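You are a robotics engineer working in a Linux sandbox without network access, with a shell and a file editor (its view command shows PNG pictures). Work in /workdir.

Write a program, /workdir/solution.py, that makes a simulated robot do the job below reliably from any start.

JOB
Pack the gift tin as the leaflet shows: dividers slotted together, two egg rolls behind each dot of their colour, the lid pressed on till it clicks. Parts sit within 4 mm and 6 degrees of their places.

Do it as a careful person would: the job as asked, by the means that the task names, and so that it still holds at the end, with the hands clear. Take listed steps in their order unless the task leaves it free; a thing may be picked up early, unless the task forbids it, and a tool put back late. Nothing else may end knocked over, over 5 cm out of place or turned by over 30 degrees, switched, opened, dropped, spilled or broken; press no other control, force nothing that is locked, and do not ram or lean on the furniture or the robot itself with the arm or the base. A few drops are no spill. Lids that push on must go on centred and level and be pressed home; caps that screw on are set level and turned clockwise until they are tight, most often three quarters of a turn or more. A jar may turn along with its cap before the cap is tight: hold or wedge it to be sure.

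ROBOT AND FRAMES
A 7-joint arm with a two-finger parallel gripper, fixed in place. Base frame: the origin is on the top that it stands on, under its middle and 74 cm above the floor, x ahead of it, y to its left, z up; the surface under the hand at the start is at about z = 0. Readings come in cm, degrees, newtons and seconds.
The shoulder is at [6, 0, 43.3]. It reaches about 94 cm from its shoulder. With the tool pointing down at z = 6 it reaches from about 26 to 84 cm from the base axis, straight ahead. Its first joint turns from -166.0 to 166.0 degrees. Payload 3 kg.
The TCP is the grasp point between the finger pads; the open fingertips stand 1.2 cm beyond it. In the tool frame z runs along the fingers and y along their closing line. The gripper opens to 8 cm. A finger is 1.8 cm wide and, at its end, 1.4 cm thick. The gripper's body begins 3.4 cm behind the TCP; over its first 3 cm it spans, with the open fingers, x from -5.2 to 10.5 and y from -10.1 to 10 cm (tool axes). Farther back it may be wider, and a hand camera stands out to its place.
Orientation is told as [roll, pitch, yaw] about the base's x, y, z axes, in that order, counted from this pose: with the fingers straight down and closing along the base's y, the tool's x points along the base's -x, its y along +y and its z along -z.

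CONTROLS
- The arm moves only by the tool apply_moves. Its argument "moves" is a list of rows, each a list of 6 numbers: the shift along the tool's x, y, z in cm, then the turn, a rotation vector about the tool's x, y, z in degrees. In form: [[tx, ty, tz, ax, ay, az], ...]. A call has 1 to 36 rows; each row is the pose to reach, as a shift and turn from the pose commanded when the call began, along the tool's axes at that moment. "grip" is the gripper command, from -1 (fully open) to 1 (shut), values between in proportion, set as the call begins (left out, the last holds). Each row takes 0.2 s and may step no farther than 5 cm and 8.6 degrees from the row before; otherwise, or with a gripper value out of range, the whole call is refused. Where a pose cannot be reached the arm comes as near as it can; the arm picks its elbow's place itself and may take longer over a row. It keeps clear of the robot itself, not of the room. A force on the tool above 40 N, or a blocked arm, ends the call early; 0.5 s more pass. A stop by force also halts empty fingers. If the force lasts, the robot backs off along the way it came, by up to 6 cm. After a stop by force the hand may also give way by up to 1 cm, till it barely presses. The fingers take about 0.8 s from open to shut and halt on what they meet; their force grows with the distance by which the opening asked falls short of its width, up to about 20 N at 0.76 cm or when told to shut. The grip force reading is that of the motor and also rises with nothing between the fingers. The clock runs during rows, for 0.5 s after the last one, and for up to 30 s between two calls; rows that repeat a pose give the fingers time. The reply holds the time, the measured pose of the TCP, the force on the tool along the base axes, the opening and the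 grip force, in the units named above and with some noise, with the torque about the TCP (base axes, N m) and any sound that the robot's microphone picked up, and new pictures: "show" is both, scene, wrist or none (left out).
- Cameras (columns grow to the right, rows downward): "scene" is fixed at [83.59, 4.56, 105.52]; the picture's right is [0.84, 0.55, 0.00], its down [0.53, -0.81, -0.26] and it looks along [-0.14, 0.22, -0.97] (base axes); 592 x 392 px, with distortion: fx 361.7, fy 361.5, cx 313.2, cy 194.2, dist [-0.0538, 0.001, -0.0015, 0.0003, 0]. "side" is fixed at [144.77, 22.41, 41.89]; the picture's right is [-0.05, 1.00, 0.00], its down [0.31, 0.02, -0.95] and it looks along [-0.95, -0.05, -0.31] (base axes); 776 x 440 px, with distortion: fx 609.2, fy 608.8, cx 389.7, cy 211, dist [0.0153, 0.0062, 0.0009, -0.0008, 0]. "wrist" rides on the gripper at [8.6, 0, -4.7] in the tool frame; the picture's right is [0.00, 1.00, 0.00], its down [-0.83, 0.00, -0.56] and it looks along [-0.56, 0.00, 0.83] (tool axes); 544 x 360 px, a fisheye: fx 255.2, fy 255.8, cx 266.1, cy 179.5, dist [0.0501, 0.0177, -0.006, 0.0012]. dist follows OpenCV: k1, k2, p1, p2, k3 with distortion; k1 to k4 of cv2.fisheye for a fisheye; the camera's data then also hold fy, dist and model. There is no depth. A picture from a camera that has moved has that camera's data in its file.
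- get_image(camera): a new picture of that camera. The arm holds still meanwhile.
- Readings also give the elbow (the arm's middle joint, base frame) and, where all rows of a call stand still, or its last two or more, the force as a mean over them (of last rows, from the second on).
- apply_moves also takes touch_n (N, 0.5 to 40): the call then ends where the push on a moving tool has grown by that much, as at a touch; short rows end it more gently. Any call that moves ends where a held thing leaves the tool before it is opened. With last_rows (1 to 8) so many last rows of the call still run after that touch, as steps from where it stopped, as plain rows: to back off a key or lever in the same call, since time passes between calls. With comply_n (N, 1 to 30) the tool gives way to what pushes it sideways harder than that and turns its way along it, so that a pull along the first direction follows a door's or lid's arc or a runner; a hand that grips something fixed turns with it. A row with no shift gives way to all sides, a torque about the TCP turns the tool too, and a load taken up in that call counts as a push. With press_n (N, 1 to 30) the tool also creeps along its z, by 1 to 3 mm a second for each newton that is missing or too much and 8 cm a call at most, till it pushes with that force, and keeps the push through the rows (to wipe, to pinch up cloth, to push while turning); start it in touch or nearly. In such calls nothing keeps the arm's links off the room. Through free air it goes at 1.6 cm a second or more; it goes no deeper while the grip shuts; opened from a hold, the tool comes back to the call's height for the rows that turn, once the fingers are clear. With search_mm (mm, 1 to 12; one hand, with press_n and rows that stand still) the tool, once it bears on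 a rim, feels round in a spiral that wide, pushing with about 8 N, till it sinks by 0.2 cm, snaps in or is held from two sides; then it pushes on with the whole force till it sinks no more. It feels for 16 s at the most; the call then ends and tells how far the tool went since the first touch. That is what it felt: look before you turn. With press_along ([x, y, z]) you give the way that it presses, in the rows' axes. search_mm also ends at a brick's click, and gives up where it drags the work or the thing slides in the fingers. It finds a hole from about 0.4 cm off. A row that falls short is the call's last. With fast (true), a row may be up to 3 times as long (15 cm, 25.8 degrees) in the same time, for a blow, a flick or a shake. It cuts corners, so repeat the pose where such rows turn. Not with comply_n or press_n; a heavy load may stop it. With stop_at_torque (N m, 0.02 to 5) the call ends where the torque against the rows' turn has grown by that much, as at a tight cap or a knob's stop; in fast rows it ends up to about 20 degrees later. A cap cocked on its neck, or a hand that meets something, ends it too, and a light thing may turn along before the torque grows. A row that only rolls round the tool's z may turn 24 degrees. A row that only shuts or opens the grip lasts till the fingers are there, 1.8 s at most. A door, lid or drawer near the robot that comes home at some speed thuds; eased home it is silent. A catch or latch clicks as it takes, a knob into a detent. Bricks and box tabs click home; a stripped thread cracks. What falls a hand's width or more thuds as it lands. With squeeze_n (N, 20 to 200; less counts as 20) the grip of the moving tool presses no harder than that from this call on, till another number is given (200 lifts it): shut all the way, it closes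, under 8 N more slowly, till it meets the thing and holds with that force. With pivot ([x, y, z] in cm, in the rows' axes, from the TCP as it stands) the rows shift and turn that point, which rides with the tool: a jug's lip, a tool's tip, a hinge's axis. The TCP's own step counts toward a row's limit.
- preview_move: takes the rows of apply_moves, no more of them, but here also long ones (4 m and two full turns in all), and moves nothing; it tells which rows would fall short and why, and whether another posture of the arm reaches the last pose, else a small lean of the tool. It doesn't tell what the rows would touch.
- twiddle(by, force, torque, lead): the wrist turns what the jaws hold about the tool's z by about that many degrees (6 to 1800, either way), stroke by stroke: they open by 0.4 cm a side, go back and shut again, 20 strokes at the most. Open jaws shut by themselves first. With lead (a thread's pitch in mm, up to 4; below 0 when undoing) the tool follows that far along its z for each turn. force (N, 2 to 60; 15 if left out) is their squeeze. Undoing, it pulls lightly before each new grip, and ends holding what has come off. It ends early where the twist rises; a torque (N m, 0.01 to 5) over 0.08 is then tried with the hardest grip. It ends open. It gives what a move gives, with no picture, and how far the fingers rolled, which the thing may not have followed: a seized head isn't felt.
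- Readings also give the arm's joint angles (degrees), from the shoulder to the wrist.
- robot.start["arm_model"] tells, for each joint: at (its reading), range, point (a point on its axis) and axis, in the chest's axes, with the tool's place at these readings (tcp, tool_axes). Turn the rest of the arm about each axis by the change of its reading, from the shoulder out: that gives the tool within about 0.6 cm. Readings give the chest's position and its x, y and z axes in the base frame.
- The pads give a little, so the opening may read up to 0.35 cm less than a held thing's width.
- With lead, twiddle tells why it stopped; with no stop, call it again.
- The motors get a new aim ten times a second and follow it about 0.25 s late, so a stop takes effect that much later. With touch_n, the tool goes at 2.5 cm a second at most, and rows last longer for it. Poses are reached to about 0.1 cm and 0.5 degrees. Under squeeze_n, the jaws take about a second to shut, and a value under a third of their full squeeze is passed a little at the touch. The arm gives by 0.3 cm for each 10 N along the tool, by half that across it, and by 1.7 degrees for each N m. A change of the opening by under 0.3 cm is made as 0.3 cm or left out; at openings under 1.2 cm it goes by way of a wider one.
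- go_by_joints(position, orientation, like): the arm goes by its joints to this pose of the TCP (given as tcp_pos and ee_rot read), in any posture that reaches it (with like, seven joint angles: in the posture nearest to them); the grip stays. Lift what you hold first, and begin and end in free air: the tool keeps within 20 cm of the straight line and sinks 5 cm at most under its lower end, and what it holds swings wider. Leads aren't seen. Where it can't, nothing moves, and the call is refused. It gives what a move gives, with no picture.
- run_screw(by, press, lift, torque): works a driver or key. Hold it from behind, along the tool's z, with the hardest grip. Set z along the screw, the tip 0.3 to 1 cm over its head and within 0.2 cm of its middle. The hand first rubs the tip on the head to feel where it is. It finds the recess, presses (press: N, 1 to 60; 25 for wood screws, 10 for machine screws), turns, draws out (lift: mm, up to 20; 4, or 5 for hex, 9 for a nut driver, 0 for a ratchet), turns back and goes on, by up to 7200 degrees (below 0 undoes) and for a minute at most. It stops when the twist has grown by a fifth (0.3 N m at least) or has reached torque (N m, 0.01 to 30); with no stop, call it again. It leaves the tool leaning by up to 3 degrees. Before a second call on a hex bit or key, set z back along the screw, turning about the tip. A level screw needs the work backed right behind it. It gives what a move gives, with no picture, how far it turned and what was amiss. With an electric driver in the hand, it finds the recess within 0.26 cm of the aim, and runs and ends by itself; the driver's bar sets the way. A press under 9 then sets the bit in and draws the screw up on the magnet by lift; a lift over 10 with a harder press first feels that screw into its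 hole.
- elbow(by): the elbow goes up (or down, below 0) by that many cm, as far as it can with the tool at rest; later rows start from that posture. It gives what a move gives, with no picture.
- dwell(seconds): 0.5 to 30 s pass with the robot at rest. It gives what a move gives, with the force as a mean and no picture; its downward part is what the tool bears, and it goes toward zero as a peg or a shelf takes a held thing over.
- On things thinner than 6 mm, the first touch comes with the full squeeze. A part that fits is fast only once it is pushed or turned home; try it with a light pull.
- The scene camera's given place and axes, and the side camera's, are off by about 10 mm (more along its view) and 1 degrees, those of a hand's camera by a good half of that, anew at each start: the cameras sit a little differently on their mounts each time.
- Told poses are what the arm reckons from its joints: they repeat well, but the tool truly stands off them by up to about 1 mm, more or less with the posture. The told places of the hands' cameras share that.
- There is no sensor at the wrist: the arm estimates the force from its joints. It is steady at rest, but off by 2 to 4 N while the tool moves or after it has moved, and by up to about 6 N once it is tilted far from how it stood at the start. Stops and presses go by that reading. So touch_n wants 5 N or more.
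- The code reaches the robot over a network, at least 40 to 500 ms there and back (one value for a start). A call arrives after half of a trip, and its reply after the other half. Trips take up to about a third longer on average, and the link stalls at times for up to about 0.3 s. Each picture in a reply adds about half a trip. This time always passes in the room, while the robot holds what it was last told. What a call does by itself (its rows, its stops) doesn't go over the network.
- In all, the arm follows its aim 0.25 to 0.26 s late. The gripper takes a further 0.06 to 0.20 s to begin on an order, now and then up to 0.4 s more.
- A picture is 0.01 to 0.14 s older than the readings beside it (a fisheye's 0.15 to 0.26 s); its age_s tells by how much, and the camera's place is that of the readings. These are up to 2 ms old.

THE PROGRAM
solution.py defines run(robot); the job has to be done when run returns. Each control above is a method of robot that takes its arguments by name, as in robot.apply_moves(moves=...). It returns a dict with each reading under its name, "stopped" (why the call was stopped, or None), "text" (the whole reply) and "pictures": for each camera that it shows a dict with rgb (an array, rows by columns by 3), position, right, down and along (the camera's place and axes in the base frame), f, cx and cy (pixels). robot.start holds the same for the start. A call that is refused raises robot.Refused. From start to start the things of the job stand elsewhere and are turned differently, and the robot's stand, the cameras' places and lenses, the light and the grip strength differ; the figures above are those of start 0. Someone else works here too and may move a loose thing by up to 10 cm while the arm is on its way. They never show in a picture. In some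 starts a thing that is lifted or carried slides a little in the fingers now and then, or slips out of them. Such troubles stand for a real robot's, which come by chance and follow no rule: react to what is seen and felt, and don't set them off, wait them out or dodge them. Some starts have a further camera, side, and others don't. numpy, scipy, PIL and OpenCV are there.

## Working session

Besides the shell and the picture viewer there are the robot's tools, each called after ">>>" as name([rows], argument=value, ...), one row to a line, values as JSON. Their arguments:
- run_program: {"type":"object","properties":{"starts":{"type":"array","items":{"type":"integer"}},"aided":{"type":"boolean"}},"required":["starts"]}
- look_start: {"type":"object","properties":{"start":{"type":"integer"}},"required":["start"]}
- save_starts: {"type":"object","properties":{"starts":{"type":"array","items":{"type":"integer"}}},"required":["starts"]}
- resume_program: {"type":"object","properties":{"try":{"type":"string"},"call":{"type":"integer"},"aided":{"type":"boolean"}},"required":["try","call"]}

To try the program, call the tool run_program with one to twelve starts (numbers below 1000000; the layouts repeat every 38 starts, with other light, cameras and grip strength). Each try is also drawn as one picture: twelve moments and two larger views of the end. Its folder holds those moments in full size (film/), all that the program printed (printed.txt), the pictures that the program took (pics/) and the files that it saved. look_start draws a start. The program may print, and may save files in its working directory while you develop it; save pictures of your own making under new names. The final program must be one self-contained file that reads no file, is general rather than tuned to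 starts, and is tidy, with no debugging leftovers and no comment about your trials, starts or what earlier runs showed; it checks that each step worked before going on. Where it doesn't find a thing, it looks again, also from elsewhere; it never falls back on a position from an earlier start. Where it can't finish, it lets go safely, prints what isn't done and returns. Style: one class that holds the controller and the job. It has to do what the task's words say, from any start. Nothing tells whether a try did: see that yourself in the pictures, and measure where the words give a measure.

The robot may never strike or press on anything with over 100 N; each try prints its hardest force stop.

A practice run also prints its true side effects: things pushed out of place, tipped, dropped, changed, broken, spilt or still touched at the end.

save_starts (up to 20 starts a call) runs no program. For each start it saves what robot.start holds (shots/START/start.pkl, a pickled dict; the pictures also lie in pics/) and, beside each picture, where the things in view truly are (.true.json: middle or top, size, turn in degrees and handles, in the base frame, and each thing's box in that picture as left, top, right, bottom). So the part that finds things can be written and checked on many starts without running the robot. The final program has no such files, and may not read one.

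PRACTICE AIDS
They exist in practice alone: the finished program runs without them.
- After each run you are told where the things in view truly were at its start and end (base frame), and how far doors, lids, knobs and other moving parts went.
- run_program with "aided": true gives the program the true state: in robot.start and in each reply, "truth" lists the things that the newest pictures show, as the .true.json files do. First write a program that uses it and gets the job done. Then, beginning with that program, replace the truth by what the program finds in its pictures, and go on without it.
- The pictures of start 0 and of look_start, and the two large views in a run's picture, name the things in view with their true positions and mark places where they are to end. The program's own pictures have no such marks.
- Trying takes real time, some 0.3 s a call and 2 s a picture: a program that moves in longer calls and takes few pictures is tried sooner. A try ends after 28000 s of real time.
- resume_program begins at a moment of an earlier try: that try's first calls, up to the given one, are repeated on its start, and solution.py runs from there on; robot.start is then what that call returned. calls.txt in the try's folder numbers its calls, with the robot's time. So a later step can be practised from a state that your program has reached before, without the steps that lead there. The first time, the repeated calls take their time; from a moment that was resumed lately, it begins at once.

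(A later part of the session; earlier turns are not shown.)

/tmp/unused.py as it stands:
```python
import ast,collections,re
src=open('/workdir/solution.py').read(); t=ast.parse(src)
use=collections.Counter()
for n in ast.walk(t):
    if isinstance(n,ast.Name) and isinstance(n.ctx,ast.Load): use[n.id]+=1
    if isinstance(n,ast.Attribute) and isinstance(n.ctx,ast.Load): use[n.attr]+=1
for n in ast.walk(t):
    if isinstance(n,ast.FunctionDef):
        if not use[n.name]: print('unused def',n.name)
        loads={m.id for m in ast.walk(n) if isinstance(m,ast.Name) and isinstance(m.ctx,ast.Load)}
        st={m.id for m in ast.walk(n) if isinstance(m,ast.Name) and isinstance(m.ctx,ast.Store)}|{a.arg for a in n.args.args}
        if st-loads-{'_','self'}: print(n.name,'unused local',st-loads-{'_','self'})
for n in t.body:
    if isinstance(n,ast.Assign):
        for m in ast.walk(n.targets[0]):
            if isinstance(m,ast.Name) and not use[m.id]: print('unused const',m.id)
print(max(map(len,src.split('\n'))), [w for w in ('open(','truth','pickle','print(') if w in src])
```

>>> run_program(starts=[151,113,140,147,141,156], aided=true)

```text
start 151: the program ran to its end; ended at 60 s after 24 calls; force stops 0; side effects: none; picture: runs/042_start151/film.png
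truly, at the start (base frame, cm): long divider middle [25.2, 28.8, 5.1], turned 3.0 degrees; short divider middle [19.3, 20.0, 5.1], turned 93.0 degrees; short divider middle [23.5, 20.2, 5.1], turned 93.0 degrees; short divider middle [27.7, 20.4, 5.1], turned 93.0 degrees; short divider middle [31.9, 20.6, 5.1], turned 93.0 degrees; plain egg roll middle [77.5, 25.3, 5.1], turned -58.0 degrees; plain egg roll middle [76.5, 18.2, 5.1], turned -11.0 degrees; cocoa egg roll middle [88.2, 25.6, 5.1], turned 36.0 degrees; cocoa egg roll middle [69.7, 20.3, 5.1], turned 83.0 degrees; green tea egg roll middle [72.6, 15.8, 5.1], turned 130.0 degrees; green tea egg roll middle [81.4, 27.7, 5.1], turned 177.0 degrees; strawberry egg roll middle [80.4, 20.7, 5.1], turned -136.0 degrees; strawberry egg roll middle [85.3, 30.2, 5.1], turned -89.0 degrees; black sesame egg roll middle [73.6, 22.8, 5.1], turned -42.0 degrees; black sesame egg roll middle [84.3, 23.2, 5.1], turned 5.0 degrees; gift tin lid middle [24.2, 37.9, 2.2], turned 0.0 degrees
truly, at the end (base frame, cm): long divider middle [25.2, 28.8, 5.1], turned 3.0 degrees; short divider middle [19.3, 20.0, 5.1], turned 93.0 degrees; short divider middle [23.5, 20.2, 5.1], turned 93.0 degrees; short divider middle [27.7, 20.4, 5.1], turned 93.0 degrees; short divider middle [31.9, 20.6, 5.1], turned 93.0 degrees; plain egg roll middle [77.5, 25.3, 5.1], turned -58.0 degrees; plain egg roll middle [76.5, 18.2, 5.1], turned -11.0 degrees; cocoa egg roll middle [88.2, 25.6, 5.1], turned 36.0 degrees; cocoa egg roll middle [69.7, 20.3, 5.1], turned 83.0 degrees; green tea egg roll middle [72.6, 15.8, 5.1], turned 130.0 degrees; green tea egg roll middle [81.4, 27.7, 5.1], turned 177.0 degrees; strawberry egg roll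 middle [80.4, 20.7, 5.1], turned -136.0 degrees; strawberry egg roll middle [85.3, 30.2, 5.1], turned -89.0 degrees; black sesame egg roll middle [73.6, 22.8, 5.1], turned -42.0 degrees; black sesame egg roll middle [84.3, 23.2, 5.1], turned 5.0 degrees; gift tin lid middle [24.2, 37.9, 2.2], turned 0.0 degrees

start 113: the program ran to its end; ended at 54 s after 19 calls; force stops 0; side effects: none; picture: runs/042_start113/film.png
truly, at the start (base frame, cm): long divider middle [25.2, 28.8, 5.1], turned 3.0 degrees; short divider middle [19.3, 20.0, 5.1], turned 93.0 degrees; short divider middle [23.5, 20.2, 5.1], turned 93.0 degrees; short divider middle [27.7, 20.4, 5.1], turned 93.0 degrees; short divider middle [31.9, 20.6, 5.1], turned 93.0 degrees; plain egg roll middle [77.5, 25.3, 5.1], turned -58.0 degrees; plain egg roll middle [76.5, 18.2, 5.1], turned -11.0 degrees; cocoa egg roll middle [88.2, 25.6, 5.1], turned 36.0 degrees; cocoa egg roll middle [69.7, 20.3, 5.1], turned 83.0 degrees; green tea egg roll middle [72.6, 15.8, 5.1], turned 130.0 degrees; green tea egg roll middle [81.4, 27.7, 5.1], turned 177.0 degrees; strawberry egg roll middle [80.4, 20.7, 5.1], turned -136.0 degrees; strawberry egg roll middle [85.3, 30.2, 5.1], turned -89.0 degrees; black sesame egg roll middle [73.6, 22.8, 5.1], turned -42.0 degrees; black sesame egg roll middle [84.3, 23.2, 5.1], turned 5.0 degrees; gift tin lid middle [24.2, 37.9, 2.2], turned 0.0 degrees
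truly, at the end (base frame, cm): long divider middle [25.2, 28.8, 5.1], turned 3.0 degrees; short divider middle [19.3, 20.0, 5.1], turned 93.0 degrees; short divider middle [23.5, 20.2, 5.1], turned 93.0 degrees; short divider middle [27.7, 20.4, 5.1], turned 93.0 degrees; short divider middle [31.9, 20.6, 5.1], turned 93.0 degrees; plain egg roll middle [77.5, 25.3, 5.1], turned -58.0 degrees; plain egg roll middle [76.5, 18.2, 5.1], turned -11.0 degrees; cocoa egg roll middle [88.2, 25.6, 5.1], turned 36.0 degrees; cocoa egg roll middle [69.7, 20.3, 5.1], turned 83.0 degrees; green tea egg roll middle [72.6, 15.8, 5.1], turned 130.0 degrees; green tea egg roll middle [81.4, 27.7, 5.1], turned 177.0 degrees; strawberry egg roll middle [80.4, 20.7, 5.1], turned -136.0 degrees; strawberry egg roll middle [85.3, 30.2, 5.1], turned -89.0 degrees; black sesame egg roll middle [73.6, 22.8, 5.1], turned -42.0 degrees; black sesame egg roll middle [84.3, 23.2, 5.1], turned 5.0 degrees; gift tin lid middle [24.2, 37.9, 2.2], turned 0.0 degrees

start 140: the program ran to its end; ended at 121 s after 53 calls; force stops 0; side effects: none; picture: runs/042_start140/film.png
truly, at the start (base frame, cm): long divider middle [26.4, 30.8, 5.1], turned 21.0 degrees; short divider middle [23.5, 20.6, 5.1], turned 111.0 degrees; short divider middle [27.5, 22.1, 5.1], turned 111.0 degrees; short divider middle [31.4, 23.6, 5.1], turned 111.0 degrees; short divider middle [35.3, 25.1, 5.1], turned 111.0 degrees; plain egg roll middle [76.0, 18.8, 5.1], turned -87.0 degrees; plain egg roll middle [71.6, 13.2, 5.1], turned -40.0 degrees; cocoa egg roll middle [85.4, 13.8, 5.1], turned 7.0 degrees; cocoa egg roll middle [66.8, 18.4, 5.1], turned 54.0 degrees; green tea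 egg roll middle [67.0, 13.0, 5.1], turned 101.0 degrees; green tea egg roll middle [80.6, 19.0, 5.1], turned 148.0 degrees; strawberry egg roll middle [76.2, 13.4, 5.1], turned -165.0 degrees; strawberry egg roll middle [85.2, 19.2, 5.1], turned -118.0 degrees; black sesame egg roll middle [71.4, 18.6, 5.1], turned -71.0 degrees; black sesame egg roll middle [80.8, 13.6, 5.1], turned -24.0 degrees; gift tin lid middle [28.3, 40.6, 2.2], turned -2.0 degrees
truly, at the end (base frame, cm): long divider middle [26.4, 30.8, 5.1], turned 21.0 degrees; short divider middle [23.5, 20.6, 5.1], turned 111.0 degrees; short divider middle [27.5, 22.1, 5.1], turned 111.0 degrees; short divider middle [31.4, 23.6, 5.1], turned 111.0 degrees; short divider middle [35.3, 25.1, 5.1], turned 111.0 degrees; plain egg roll middle [76.0, 18.8, 5.1], turned -87.0 degrees; plain egg roll middle [71.6, 13.2, 5.1], turned -40.0 degrees; cocoa egg roll middle [85.4, 13.8, 5.1], turned 7.0 degrees; cocoa egg roll middle [66.8, 18.4, 5.1], turned 54.0 degrees; green tea egg roll middle [67.0, 13.0, 5.1], turned 101.0 degrees; green tea egg roll middle [80.6, 19.0, 5.1], turned 148.0 degrees; strawberry egg roll middle [76.2, 13.4, 5.1], turned -165.0 degrees; strawberry egg roll middle [85.2, 19.2, 5.1], turned -118.0 degrees; black sesame egg roll middle [71.4, 18.6, 5.1], turned -71.0 degrees; black sesame egg roll middle [80.8, 13.6, 5.1], turned -24.0 degrees; gift tin lid middle [53.1, 26.9, 8.4], turned 0.0 degrees

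start 147: the program ran to its end; ended at 165 s after 75 calls; force stops 0; side effects: none; picture: runs/042_start147/film.png
truly, at the start (base frame, cm): long divider middle [25.6, 27.6, 5.1], turned 18.0 degrees; short divider middle [22.2, 17.6, 5.1], turned 108.0 degrees; short divider middle [26.2, 18.9, 5.1], turned 108.0 degrees; short divider middle [30.2, 20.2, 5.1], turned 108.0 degrees; short divider middle [34.2, 21.4, 5.1], turned 108.0 degrees; plain egg roll middle [65.9, 15.5, 5.1], turned -102.0 degrees; plain egg roll middle [60.3, 11.1, 5.1], turned -55.0 degrees; cocoa egg roll middle [73.8, 8.3, 5.1], turned -8.0 degrees; cocoa egg roll middle [56.9, 17.3, 5.1], turned 39.0 degrees; green tea egg roll middle [55.8, 12.1, 5.1], turned 86.0 degrees; green tea egg roll middle [70.4, 14.5, 5.1], turned 133.0 degrees; strawberry egg roll middle [64.8, 10.2, 5.1], turned -180.0 degrees; strawberry egg roll middle [74.9, 13.6, 5.1], turned -133.0 degrees; black sesame egg roll middle [61.4, 16.4, 5.1], turned -86.0 degrees; black sesame egg roll middle [69.3, 9.2, 5.1], turned -39.0 degrees; gift tin lid middle [24.6, 37.1, 2.2], turned -4.0 degrees
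truly, at the end (base frame, cm): long divider middle [25.6, 27.6, 5.1], turned 18.0 degrees; short divider middle [22.2, 17.6, 5.1], turned 108.0 degrees; short divider middle [26.2, 18.9, 5.1], turned 108.0 degrees; short divider middle [30.2, 20.2, 5.1], turned 108.0 degrees; short divider middle [34.2, 21.4, 5.1], turned 108.0 degrees; plain egg roll middle [65.9, 15.5, 5.1], turned -102.0 degrees; plain egg roll middle [60.3, 11.1, 5.1], turned -55.0 degrees; cocoa egg roll middle [73.8, 8.3, 5.1], turned -8.0 degrees; cocoa egg roll middle [56.9, 17.3, 5.1], turned 39.0 degrees; green tea egg roll middle [55.8, 12.1, 5.1], turned 86.0 degrees; green tea egg roll middle [70.4, 14.5, 5.1], turned 133.0 degrees; strawberry egg roll middle [64.8, 10.2, 5.1], turned -180.0 degrees; strawberry egg roll middle [74.9, 13.6, 5.1], turned -133.0 degrees; black sesame egg roll middle [61.4, 16.4, 5.1], turned -86.0 degrees; black sesame egg roll middle [69.3, 9.2, 5.1], turned -39.0 degrees; gift tin lid middle [53.1, 26.8, 8.5], turned 0.0 degrees

start 141: the program ran to its end; ended at 247 s after 156 calls; force stops 0; side effects: none; picture: runs/042_start141/film.png
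truly, at the start (base frame, cm): long divider middle [44.3, 11.3, 5.1], turned -132.0 degrees; short divider middle [42.1, 21.7, 5.1], turned -42.0 degrees; short divider middle [39.3, 18.5, 5.1], turned -42.0 degrees; short divider middle [36.5, 15.4, 5.1], turned -42.0 degrees; short divider middle [33.7, 12.2, 5.1], turned -42.0 degrees; plain egg roll middle [19.6, -34.1, 5.1], turned 168.0 degrees; plain egg roll middle [15.2, -28.5, 5.1], turned -145.0 degrees; cocoa egg roll middle [12.4, -42.0, 5.1], turned -98.0 degrees; cocoa egg roll middle [21.5, -25.1, 5.1], turned -51.0 degrees; green tea egg roll middle [16.2, -24.0, 5.1], turned -4.0 degrees; green tea egg roll middle [18.7, -38.6, 5.1], turned 43.0 degrees; strawberry egg roll middle [14.3, -33.0, 5.1], turned 90.0 degrees; strawberry egg roll middle [17.7, -43.1, 5.1], turned 137.0 degrees; black sesame egg roll middle [20.5, -29.6, 5.1], turned -176.0 degrees; black sesame egg roll middle [13.4, -37.5, 5.1], turned -129.0 degrees; gift tin lid middle [51.0, 4.0, 2.2], turned -112.0 degrees
truly, at the end (base frame, cm): long divider middle [44.3, 11.3, 5.1], turned -132.0 degrees; short divider middle [42.1, 21.7, 5.1], turned -42.0 degrees; short divider middle [39.3, 18.5, 5.1], turned -42.0 degrees; short divider middle [36.5, 15.4, 5.1], turned -42.0 degrees; short divider middle [33.7, 12.2, 5.1], turned -42.0 degrees; plain egg roll middle [19.6, -34.1, 5.1], turned 168.0 degrees; plain egg roll middle [15.2, -28.5, 5.1], turned -145.0 degrees; cocoa egg roll middle [12.4, -42.0, 5.1], turned -98.0 degrees; cocoa egg roll middle [21.5, -25.1, 5.1], turned -51.0 degrees; green tea egg roll middle [16.2, -24.0, 5.1], turned -4.0 degrees; green tea egg roll middle [18.7, -38.6, 5.1], turned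 43.0 degrees; strawberry egg roll middle [14.3, -33.0, 5.1], turned 90.0 degrees; strawberry egg roll middle [17.7, -43.1, 5.1], turned 137.0 degrees; black sesame egg roll middle [20.5, -29.6, 5.1], turned -176.0 degrees; black sesame egg roll middle [13.4, -37.5, 5.1], turned -129.0 degrees; gift tin lid middle [30.9, -7.0, 8.4], turned -135.0 degrees

start 156: the program ran to its end; ended at 172 s after 82 calls; force stops 0; side effects: none; picture: runs/042_start156/film.png
truly, at the start (base frame, cm): long divider middle [64.4, 22.6, 5.1], turned -143.0 degrees; short divider middle [64.4, 33.2, 5.1], turned -53.0 degrees; short divider middle [61.0, 30.7, 5.1], turned -53.0 degrees; short divider middle [57.6, 28.2, 5.1], turned -53.0 degrees; short divider middle [54.3, 25.7, 5.1], turned -53.0 degrees; plain egg roll middle [30.5, -19.4, 5.1], turned 144.0 degrees; plain egg roll middle [28.8, -12.5, 5.1], turned -169.0 degrees; cocoa egg roll middle [20.7, -23.6, 5.1], turned -122.0 degrees; cocoa egg roll middle [35.9, -12.0, 5.1], turned -75.0 degrees; green tea egg roll middle [31.6, -8.8, 5.1], turned -28.0 degrees; green tea egg roll middle [27.8, -23.1, 5.1], turned 19.0 degrees; strawberry egg roll middle [26.1, -16.2, 5.1], turned 66.0 degrees; strawberry egg roll middle [25.0, -26.8, 5.1], turned 113.0 degrees; black sesame egg roll middle [33.2, -15.7, 5.1], turned 160.0 degrees; black sesame egg roll middle [23.4, -19.9, 5.1], turned -153.0 degrees; gift tin lid middle [71.9, 16.1, 2.2], turned -131.0 degrees
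truly, at the end (base frame, cm): long divider middle [64.4, 22.6, 5.1], turned -143.0 degrees; short divider middle [64.4, 33.2, 5.1], turned -53.0 degrees; short divider middle [61.0, 30.7, 5.1], turned -53.0 degrees; short divider middle [57.6, 28.2, 5.1], turned -53.0 degrees; short divider middle [54.3, 25.7, 5.1], turned -53.0 degrees; plain egg roll middle [30.5, -19.4, 5.1], turned 144.0 degrees; plain egg roll middle [28.8, -12.5, 5.1], turned -169.0 degrees; cocoa egg roll middle [20.7, -23.6, 5.1], turned -122.0 degrees; cocoa egg roll middle [35.9, -12.0, 5.1], turned -75.0 degrees; green tea egg roll middle [31.6, -8.8, 5.1], turned -28.0 degrees; green tea egg roll middle [27.8, -23.1, 5.1], turned 19.0 degrees; strawberry egg roll middle [26.1, -16.2, 5.1], turned 66.0 degrees; strawberry egg roll middle [25.0, -26.8, 5.1], turned 113.0 degrees; black sesame egg roll middle [33.2, -15.7, 5.1], turned 160.0 degrees; black sesame egg roll middle [23.4, -19.9, 5.1], turned -153.0 degrees; gift tin lid middle [45.2, 7.2, 8.5], turned -135.0 degrees
```

```bash
cd /workdir; for d in runs/042_start*; do echo == $d; grep -E "taken|in_hand|FORCED|RECOVER|FAILED|press|PRESS|Not done|Error" $d/log.txt | cut -c1-230; done
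```

```text
== runs/042_start113
Not done, as there is no way to reach a lid. Still to be packed: long divider, short divider, short divider, short divider, short divider, roll, roll, roll, roll, roll, roll, roll, roll, roll, roll, lid.
== runs/042_start140
[#34 t82] taken hand w 6.01 21.0 tilt 0 [-3.57  0.03  3.61] [ 87.  21. -19. 142.  10.  26.  62.]
[#38 t88] in_hand [0.96] [-0.1  -0.03  0.01  0.05  0.08 -0.1 ] | before true-belief [-0.04  0.01 -0.01] dyaw 0.6 tilt 0(0.3) | after true-belief [ 0.06  0.04 -0.02] dyaw 0.7 tilt 0(0.4)
[#52 t119] press True z 11.71 true-belief [-0.01  0.07 -0.12] dyaw 0.4 tilt 0(0.0)
== runs/042_start141
[#84 t128] taken None w 8.0 0.1 tilt -0 [ 3.54 -0.    2.86] [ -6.  19.   6. 148.  -7.  13. -62.]
[#84 t128] RECOVER lid
[#97 t152] taken hand w 5.87 20.0 tilt -0 [ 3.5  -0.    2.93] [  4.  18.  -3. 149.   4.  13. -69.]
[#105 t161] in_hand [0.95] [ 0.06 -0.01  0.13 -0.22 -0.13 -0.11] | before true-belief [0.03 0.05 0.09] dyaw -0.2 tilt 0(0.3) | after true-belief [-0.03  0.05 -0.03] dyaw -0.1 tilt 0(0.1)
[#105 t161] FORCED UNMEASURED
[#120 t187] RECOVER lid
[#133 t210] taken hand w 5.87 19.9 tilt 0 [ 3.5  -0.    2.91] [ -0.  18.   0. 149.  -0.  13. -66.]
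[#141 t219] in_hand [0.95] [ 0.03 -0.01 -0.03  0.11 -0.14  0.2 ] | before true-belief [-0.03  0.01 -0.12] dyaw 0.2 tilt 0(0.0) | after true-belief [-0.06  0.02 -0.09] dyaw -0.0 tilt 0(0.2)
[#155 t245] press True z 11.75 true-belief [ 0.21  0.04 -0.16] dyaw 0.0 tilt 0(0.1)
== runs/042_start147
[#29 t75] taken hand w 5.88 18.1 tilt 0 [-3.51  0.    2.91] [ 89.  17. -16. 153.  23.  12.  55.]
[#33 t80] in_hand [0.8] [-0.07  0.   -0.06  0.06  0.27  0.12] | before true-belief [ 0.2  -0.05 -0.03] dyaw 0.0 tilt 0(0.2) | after true-belief [ 0.26 -0.05  0.04] dyaw -0.1 tilt 0(0.5)
[#33 t80] FORCED UNMEASURED
[#39 t100] RECOVER lid
[#53 t127] taken hand w 5.88 19.0 tilt 0 [-3.51  0.    2.94] [ 89.  17. -16. 153.  23.  12.  55.]
[#57 t132] in_hand [0.76] [-0.03 -0.   -0.08 -0.13  0.34  0.18] | before true-belief [ 0.29 -0.   -0.05] dyaw -0.1 tilt 0(0.0) | after true-belief [ 0.31 -0.01  0.03] dyaw -0.3 tilt 0(0.4)
[#74 t163] press True z 11.79 true-belief [0.25 0.01 0.01] dyaw 0.4 tilt 0(0.1)
== runs/042_start151
Not done, as there is no way to reach a lid. Still to be packed: long divider, short divider, short divider, short divider, short divider, roll, roll, roll, roll, roll, roll, roll, roll, roll, roll, lid.
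== runs/042_start156
[#37 t86] taken hand w 6.08 18.0 tilt 0 [3.49 0.01 2.89] [ -2.  44.  15.  99.  -7.  43. -35.]
[#41 t91] in_hand [0.97] [ 0.08 -0.05 -0.01 -0.36 -0.49  0.08] | before true-belief [ 0.01  0.02 -0.04] dyaw 0.2 tilt 1(0.1) | after true-belief [-0.05  0.06 -0.03] dyaw 0.1 tilt 1(0.7)
[#41 t91] FORCED UNMEASURED
[#50 t112] RECOVER lid
[#63 t137] taken hand w 5.89 18.1 tilt -0 [ 3.52 -0.    2.92] [ 16.  41.  -4. 103.   5.  36. -40.]
[#67 t142] in_hand [0.99] [ 0.04 -0.01 -0.04  0.13 -0.4   0.08] | before true-belief [-0.04 -0.   -0.1 ] dyaw 0.2 tilt 0(0.2) | after true-belief [-0.06  0.01 -0.06] dyaw 0.1 tilt 0(0.5)
[#81 t171] press True z 11.86 true-belief [-0.03  0.09 -0.05] dyaw 0.2 tilt 0(0.0)
```

```bash
cd /workdir; diff <(cat dev/p1_vision.py dev/p2_arm.py dev/p3_job.py) dev/final_v2.py; cat dev/build.sh
```

```text
395,407d394
< def fit_held_lid(view, solids, guess, others):
<     """Like fit, for a lid that may have slid or swung in the fingers. Its long lines fit however far it has
<     slid along them, so the lines across it weigh extra."""
<     body, *lines = solids
<     body = dict(body, edges=body["edges"][:8])    # from so near, only its foot has sharp edges
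<     fits = []
<     for slide in itertools.product(np.arange(-3, 4) * 0.45, (0,), np.arange(-4, 1) * 0.45):
<         T, share = fit(view, [body, *lines], guess @ pose(slide), (0.5, 0.2, 0.6, 1, 6, 1), (12, 6, 3, 1.5), others)
<         _, across = fit(view, lines[1::2], T, [0.001] * 6, (1.5,), others + placed(T, [body]))
<         fits.append((share + across / 3 - 0.06 * norm((T - guess)[:3, 3]), T, share))
<     return max(fits, key=lambda found: found[0])[1:]
< 
< 
1016,1018c1003
<             # Taken at x > 0, the lid's end reaches out of the hand camera's picture.
<             return [(tilt / 8 + abs(x) / 2 + max(x, 0) + abs(z - 2.9) + abs(roll) / 2,
<                      flat(0, 0, yaw) @ downward((x, 0, z), 0, tilt, roll))
---
>             return [(abs(tilt) / 8 + abs(x) / 2 + abs(z - 2.9) + abs(roll) / 2, downward((x, 0, z), yaw, tilt, roll))
1117c1102
<         """Measures how a divider or the lid sits in the fingers; tells whether that could be made out."""
---
>         """Measures how a divider or the lid sits in the fingers."""
1122c1107,1108
<             T, share = fit_held_lid(view, solids, guess, others)
---
>             slides = itertools.product(np.arange(-3, 4) * 0.45, (0,), np.arange(-4, 1) * 0.45)
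>             T, share = best_fit(view, solids, guess, slides, (0.5, 0.2, 0.6, 1.0, 6, 1.0), (12, 6, 3, 1.5), others)
1125c1111
<         if share > 0.38:
---
>         if share > 0.35:
1127d1112
<         return share > 0.38
1160,1162c1145,1146
<             measured = kind != "roll" and self.in_hand(part, view)
<             if kind == "lid" and not measured:
<                 break
---
>             if kind != "roll":
>                 self.in_hand(part, view)
#!/bin/bash
cd /workdir
if [ "$1" = final ]; then cat dev/p[0-9]_*.py > solution.py; else cat dev/p[0-9]_*.py dev/dbg.py > solution.py; [ -n "$1" ] && cat "$1" >> solution.py; fi
python -c "import ast;ast.parse(open('solution.py').read())" && wc -l solution.py
```

```bash
cd /workdir; sed -n 985,1260p <(cat dev/p1_vision.py dev/p2_arm.py dev/p3_job.py); grep -n "def downward" -A12 dev/p*.py
```

```text
                        roll.update(flavour=flavour, colour=colour)
                    return
        raise RuntimeError("the rolls' flavours could not be told")

    def read_lid(self):
        """Finds the lid and which way round it lies: its large lettering is on the far half."""
        view = self.inspect("lid")
        self.track_leaflet([view])
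        lid = self.places["lid"]
        band = [[(x, y, HEIGHT["lid"]) for x in np.linspace(-4.8, 4.8, 120)] for y in np.linspace(0.2, 1.3, 8)]
        halves = [sample(view, carry(lid @ flat(0, 0, turn), band))[..., 0] for turn in (0, 180)]
        lettering = [np.nanstd(half - cv2.blur(half, (25, 1))) for half in halves]
        self.places["lid"] = lid @ flat(0, 0, 180 * int(np.argmax(lettering)))

    def track_leaflet(self, views):
        for view in views:
            T = self.places["leaflet"]
            likeness, T = search(view, leaflet_model(), T[:2, 3], 10, heading(T) + np.arange(-20, 21, 4), 0.8, 6)
            T, _ = fit(view, leaflet_model(), T, (1, 1, 0.05, 0.1, 0.1, 3), (8, 4, 3), view["hidden"])
            if likeness > 0.5:
                self.places["leaflet"] = T
                return

    # ------------------------------------------------------------ taking and setting parts

    def grasps(self, kind):
        """Pairs of a cost and a tool pose in the part's frame; deep grasps are the safer ones."""
        if kind == "roll":
            return [(tilt / 15 + z - 7, downward((0, 0, z), yaw, tilt)) for yaw in range(0, 360, 15)
                    for tilt in (0, 12, 22, 30, 38, 46) for z in ((7.0, 8.0) if tilt else (7.0,))]
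        if kind == "lid":
            # Taken at x > 0, the lid's end reaches out of the hand camera's picture.
            return [(tilt / 8 + abs(x) / 2 + max(x, 0) + abs(z - 2.9) + abs(roll) / 2,
                     flat(0, 0, yaw) @ downward((x, 0, z), 0, tilt, roll))
                    for yaw in (0, 180) for tilt in (0, 12) for x in (-3.5, -2, 0, 2, 3.5) for z in (2.9, 3.6)
                    for roll in (-14, -7, 0, 7, 14)]
        tilts = (0, 10, 18) if kind == "long" else (-20, -10, 0, 12, 22, 30, 36, 42, 48, 55, 65)
        return [(abs(tilt) / 25 + 1.5 * (z - 6.2) + 1.5 * abs(x), downward((x, 0, z), yaw, tilt)) for yaw in (0, 180)
                for tilt in tilts for z in (6.2, 7.1, 7.7) for x in ((0,) if kind == "long" else (-1.6, 0, 1.6))]

    def releases(self, kind, grasp, seat):
        """The ways in which a part may stand in its seat, the tool's poses for letting go, and the way down to them."""
        turns = {"roll": range(0, 360, 15), "lid": (0,)}.get(kind, (0, 180))
        seats, lift = [seat @ flat(0, 0, turn) for turn in turns], self.release_lift(kind, grasp)
        return seats, raised(self.places["tin"] @ seats @ grasp, lift), CARRY_HEIGHT - seat[2, 3] - lift

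    def release_lift(self, kind, grasp):
        """How far over its seat a part is let go, so that the fingertips keep above what is in the tin."""
        if kind in ("long", "lid"):
            return 0.0
        dip = 1.2 * abs(grasp[2, 2]) + 0.9 * abs(grasp[2, 0])
        return HEIGHT[kind] + 0.25 + dip - grasp[2, 3]

    def ways(self, lows, lifts, costs, fingers):
        """Of these tool poses, those that can be reached from above: index and posture over it.
        The best come first, but postures like one that was offered before come last."""
        obstacles = self.obstacles()
        found = []
        for k, (low, lift) in enumerate(zip(lows, lifts)):
            column = [raised(low, z) for z in np.linspace(0, lift, 4)]
            gap = hand_gaps(column, HAND_BALLS, obstacles).min()
            if gap > 0.2 and (fingers is None or hand_gaps(column, finger_balls(fingers), obstacles).min() > 0.1):
                a, b = postures(low), postures(column[-1])
                if len(a) and len(b) and np.isfinite(costs[k]):
                    extra = costs[k] + 4 * max(1.2 - gap, 0)
                    found.append((extra + strain(a).min() + (strain(b) + np.abs(b - self.joints()).max(1) / 150).min(),
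                                  k, column[-1]))
        offered, spare = [], []
        for _, k, high in sorted(found, key=lambda way: way[0]):
            for n, (_, q) in enumerate(self.stances(lows[k], high)):
                if n or any(np.abs(q - other)[:6].max() < 5 and abs(q - other)[6] < 50 for other in offered):
                    spare.append((k, q))
                else:
                    offered.append(q)
                    yield k, q
        yield from spare

    def ways_in(self, kind, grasp, seat):
        """Ways to bring a part, held by this grasp, to its seat: its pose there and the posture over it."""
        seats, lows, way_down = self.releases(kind, grasp, seat)
        for k, q in self.ways(lows, [way_down] * len(lows), [0] * len(lows), None):
            yield seats[k], q

    def onward_cost(self, kind, grasp, seat):
        """How awkward it is at best to bring a part, held by this grasp, to its seat."""
        _, lows, way_down = self.releases(kind, grasp, seat)
        return min(sum(least_strain(tuple(T.round(3).ravel())) for T in (low, raised(low, way_down))) for low in lows)

    def under_hand(self, part):
        """A last look at a loose part, from just over it: whether it still lies where the hand is going."""
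        view, old = self.look(), self.where(part)
        shifts = [(x, 0, 0) for x in np.arange(-12, 13) * 0.6]
        T, share = best_fit(view, part_model(part["kind"]), old, shifts, ON_TABLE, (8, 4, 1.5), view["hidden"])
        return share > 0.38 and norm((T - old)[:2, 3]) < 0.6

    def take(self, part, seat):
        """Takes a part from its place and lifts it; it stays noted there if it has moved or is missed."""
        kind, name = part["kind"], part["on"]
        costs, grasps = zip(*[(cost + self.onward_cost(kind, G, seat), G) for cost, G in self.grasps(kind)])
        source, lift = self.where(part), CARRY_HEIGHT - 1.0 - part["at"][2, 3]
        self.jaws(JAWS[kind][0])
        ways = self.ways([source @ G for G in grasps], [lift] * len(grasps), costs, self.opening)
        for k, q in itertools.islice(((k, q) for k, q in ways if next(self.ways_in(kind, grasps[k], seat), None)), 16):
            grasp = grasps[k]
            if self.travel(q) and self.in_reach(source @ grasp, raised(source @ grasp, lift)):
                break
        else:
            raise RuntimeError(f"there is no way to reach a {NAMES[kind]}")
        if not self.still_there(name, self.look()):
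            return
        goal = self.where(part) @ grasp
        if not (self.settle(raised(goal, HEIGHT[kind] - grasp[2, 3] + 2.2), within=0.1)
                and (kind != "lid" or self.under_hand(part))
                and self.move(goal, 0.5, touch_n=8) and self.settle(goal)):
            self.move(raised(self.hand(), lift))
            return
        at = inv(self.hand()) @ self.where(part)
        if kind == "roll":
            at = at @ flat(0, 0, heading(inv(self.where(part)) @ self.hand() @ pose(turn=(0, 180, 0))))
        if abs(grasp[2, 1]) < 0.05:    # the jaws centre and align a part, unless they take it aslant
            across, in_plane = np.array((0, np.sign(at[1, 1]), 0)), (1, 0, 1)
            at = frame(np.cross(across, at[:3, 2]), across, at[:3, 2] * in_plane, at[:3, 3] * in_plane)
        self.grip(kind)
        part.update(home=(name, part["at"]), taken=(q, goal), on="hand", at=at)
        top = raised(self.hand(), lift)
        if not (self.holding(kind) and self.move(raised(self.hand(), 3.5), 0.5) and self.move(top, 1.5)
                and self.holding(kind)):
            self.jaws(JAWS[kind][0])
            part["on"] = None
            self.move(top)

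    def in_hand(self, part, view):
        """Measures how a divider or the lid sits in the fingers; tells whether that could be made out."""
        pads = pose(inv(part["at"])[:3, 3])
        solids, guess = placed(inv(pads), part_model(part["kind"])), self.where(part) @ pads
        others = placed(self.hand(), self.model("hand", part)) + placed(self.places["tin"], self.model("tin"))
        if part["kind"] == "lid":
            T, share = fit_held_lid(view, solids, guess, others)
        else:
            T, share = fit(view, solids, guess, (0.02, 0.2, 0.02, 1.0, 0.2, 1.0), (3, 1.5), others)
        if share > 0.38:
            part["at"] = inv(self.hand()) @ T @ inv(pads)
        return share > 0.38

    def lower(self, part, S):
        """Lowers the held part into the seat S; tells whether it went in."""
        kind = part["kind"]
        grasp, foot = inv(part["at"]), part["at"][:3, 3]
        goal = self.places["tin"] @ S @ grasp
        mouth = {"long": RIM, "lid": RIM}.get(kind, 9.2) - S[2, 3]
        last = self.release_lift(kind, grasp)
        if not self.settle(raised(goal, 11.0 - S[2, 3]), foot):
            return False
        for height in (mouth + 0.4, mouth - 1.0, (mouth - 1.0 + last) / 2, last):
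            if not self.move(raised(goal, height), 0.4, foot, touch_n=7):
                depth = mouth - (self.where(part) - self.places["tin"] @ S)[2, 3]
                return self.holding(kind) and depth > {"lid": 0.5, "long": 3.0}.get(kind, 2.5)
        return self.holding(kind)

    def put(self, part, seat):
        """Carries the held part to the tin, lowers it into its seat and lets go."""
        kind = part["kind"]
        for S, q in itertools.islice(self.ways_in(kind, inv(part["at"]), seat), 8):
            low = raised(self.places["tin"] @ S @ inv(part["at"]), self.release_lift(kind, inv(part["at"])))
            if self.travel(q) and self.in_reach(low) or not self.holding(kind):
                break
        else:
            raise RuntimeError(f"there is no way to bring a {NAMES[kind]} to the tin")
        above = self.hand()
        for steps in ((0, 0), (0, 0), (1, 0), (-1, 0), (0, 1), (0, -1), (2, 0), (-2, 0), (0, 2), (0, -2)):
            if not self.holding(kind):
                break
            view = self.look()
            if not self.still_there("tin", view):
                return
            measured = kind != "roll" and self.in_hand(part, view)
            if kind == "lid" and not measured:
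                break
            if self.lower(part, S @ flat(*np.multiply(steps, NUDGES[kind]), 0)):
                self.jaws(JAWS[kind][1])
                part.update(on="tin", at=S)
                self.move(raised(self.hand(), (above - self.hand())[2, 3]), 2.0)
                return
            self.move(raised(self.hand(), (above - self.hand())[2, 3]), 1.0)
        if self.holding(kind):
            self.set_back(part)
        part["on"] = None

    def shows(self, view, part):
        """Whether a picture shows a part at its noted place. A divider has a light top edge, unlike its empty
        slot; a roll is a ring of its colour round a dark hole."""
        T, name = self.where(part), part["on"]
        if part["kind"] != "roll":
            others = view["hidden"] + placed(self.places[name], self.model(name, part))
            T, share = fit(view, part_model(part["kind"]), T, (0.05, 0.05, 0.3, 1, 1, 1), (4, 2), others)
            crest = sample(view, carry(T, [[(x, 0, HEIGHT[part["kind"]]) for x in np.linspace(-2, 2, 15)]]))
            return share > 0.28 and (part["kind"] == "lid" or np.median(crest) > 90)
        middles = np.array([(x, y, HEIGHT["roll"]) for x, y in itertools.product(np.linspace(-0.5, 0.5, 11), repeat=2)])
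        ring, hole = [tones(sample(view, carry(T, middles[:, None] + r * CIRCLE))) for r in (0.7, 0.22)]
        contrast = np.percentile(ring[..., 0], 20, axis=1) - np.percentile(hole[..., 0], 70, axis=1)
        misfit = norm(np.median(ring, 1) - tones(part["colour"]), axis=1)
        return bool(((contrast > 0.3) & (misfit < 0.35)).any())

    def find(self, part):
        """Whether a part is at its noted place, as seen from up to two sides."""
        for sides in ((45, 225), (135, 315)):
            point = carry(self.where(part), (0, 0, HEIGHT[part["kind"]] - 1))
            yaws = heading(self.where(part)) + np.add.outer(sides, (-20, 0, 20)).ravel()
            view = self.look_at(point, yaws, 20) or self.look()
            self.track(part["on"], view)
            if self.shows(view, part):
                return True
        return False

    def press(self, part, force):
        """Presses on the top of a part in the tin with the shut fingertips; tells whether it is right down."""
        self.jaws(0)
        point = carry(self.where(part), (0, 0, HEIGHT[part["kind"]] + 1.2))
        yaws = heading(self.places["tin"]) + np.arange(0, 360, 45)
        lows = [downward(point, yaw, tilt) for tilt in (0, 8) for yaw in yaws]
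        for k, q in itertools.islice(self.ways(lows, [6] * 16, [0] * 8 + [3] * 8, None), 8):
            if self.travel(q) and self.in_reach(lows[k]):
                if not self.still_there("tin", self.look()):
                    return False
                self.settle(raised(lows[k], 4), within=0.1)
                self.move(raised(lows[k], -1.2), 0.25, touch_n=force)
                height = (self.hand() - lows[k])[2, 3]
                self.move(raised(lows[k], 6), 2.0)
                return abs(height) < 0.3
        raise RuntimeError("there is no way to press on the tin")

    def seated(self, part):
        """Whether a part that was let go sits in its seat: a roll is looked at, the others are pressed home."""
        if part["kind"] == "lid":
            return any(self.press(part, force) and self.clicked for force in (32, 38))
        if part["kind"] != "roll":
            return any(self.press(part, force) for force in (8, 14))
        if not (self.shows(self.look(), part) or self.find(part)):
            part["on"] = None
        return part["on"] is not None

    def recover(self, part, seat):
        """Finds a part that has left the fingers: where it was taken from, in its seat or, the lid, anywhere."""
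        self.jaws(JAWS[part["kind"]][0])
        for part["on"], part["at"] in (part["home"], ("tin", seat)):
            if self.find(part):
                return
        if part["kind"] != "lid":
            part["on"] = None
            raise RuntimeError(f"a {NAMES[part['kind']]} was lost")
        part["on"], part["at"] = part["home"]
        self.read_lid()

    def pack(self, part, seat):
        """Brings a part into its seat, going on from wherever a mishap leaves it."""
        for _ in range(16):
            if part["on"] is None:
                self.recover(part, seat)
            elif part["on"] == "hand":
                self.put(part, seat)
            elif part["on"] != "tin":
                self.take(part, seat)
            elif self.seated(part):
                part["done"] = True
                return
        raise RuntimeError(f"a {NAMES[part['kind']]} could not be seated")

    def rack_shift(self, part):
        """The slide of the rack, by under 4.3 cm and clear of all else, that eases the reach to a part most."""
        rack, others = self.places["rack"], STAND[1:] + self.obstacles(but="rack")
        outline = np.array([(x, y, 2) for x in np.linspace(-8, 8, 17) for y in np.linspace(-3.5, 10.4, 15)])

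        def slide(by):
            return RACK_SLOTS[0] @ flat(*by) @ inv(RACK_SLOTS[0])

        def remoteness(by):
dev/p1_vision.py:34:def downward(point, yaw, tilt=0, roll=0):
dev/p1_vision.py-35-    """A tool pose with the fingers down; tilt lifts the camera's side, roll one end of the hand."""
dev/p1_vision.py-36-    return pose(point, (0, 0, yaw)) @ pose(turn=(roll, 0, 0)) @ pose(turn=(0, 180 + tilt, 0))
dev/p1_vision.py-37-
dev/p1_vision.py-38-
dev/p1_vision.py-39-def six(T):
dev/p1_vision.py-40-    """Shift and rotation vector of a pose."""
dev/p1_vision.py-41-    return np.r_[T[:3, 3], Rotation.from_matrix(T[:3, :3]).as_rotvec(degrees=True)]
dev/p1_vision.py-42-
dev/p1_vision.py-43-
dev/p1_vision.py-44-def carry(T, points):
dev/p1_vision.py-45-    return np.asarray(points, float) @ T[:3, :3].T + T[:3, 3]
dev/p1_vision.py-46-
```

```bash
cd /workdir; dev/build.sh final; cp solution.py dev/final_v3.py; python /tmp/unused.py; awk 'length>120' solution.py | wc -l; grep -n "print\|open(\|truth" solution.py
```

```text
1341 solution.py
unused def __init__
120 ['print(']
0
177:    """The printed face, in a frame at the middle of its foot; it leans back toward +y."""
826:                printed = name == "lid" and np.isfinite(cast(
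828:                if likeness > least and not printed and all(norm((P - T)[:2, 3]) > 7 for P in taken):
1336:            print(f"Not done, as {trouble}. Still to be packed: {', '.join(left)}.")
```

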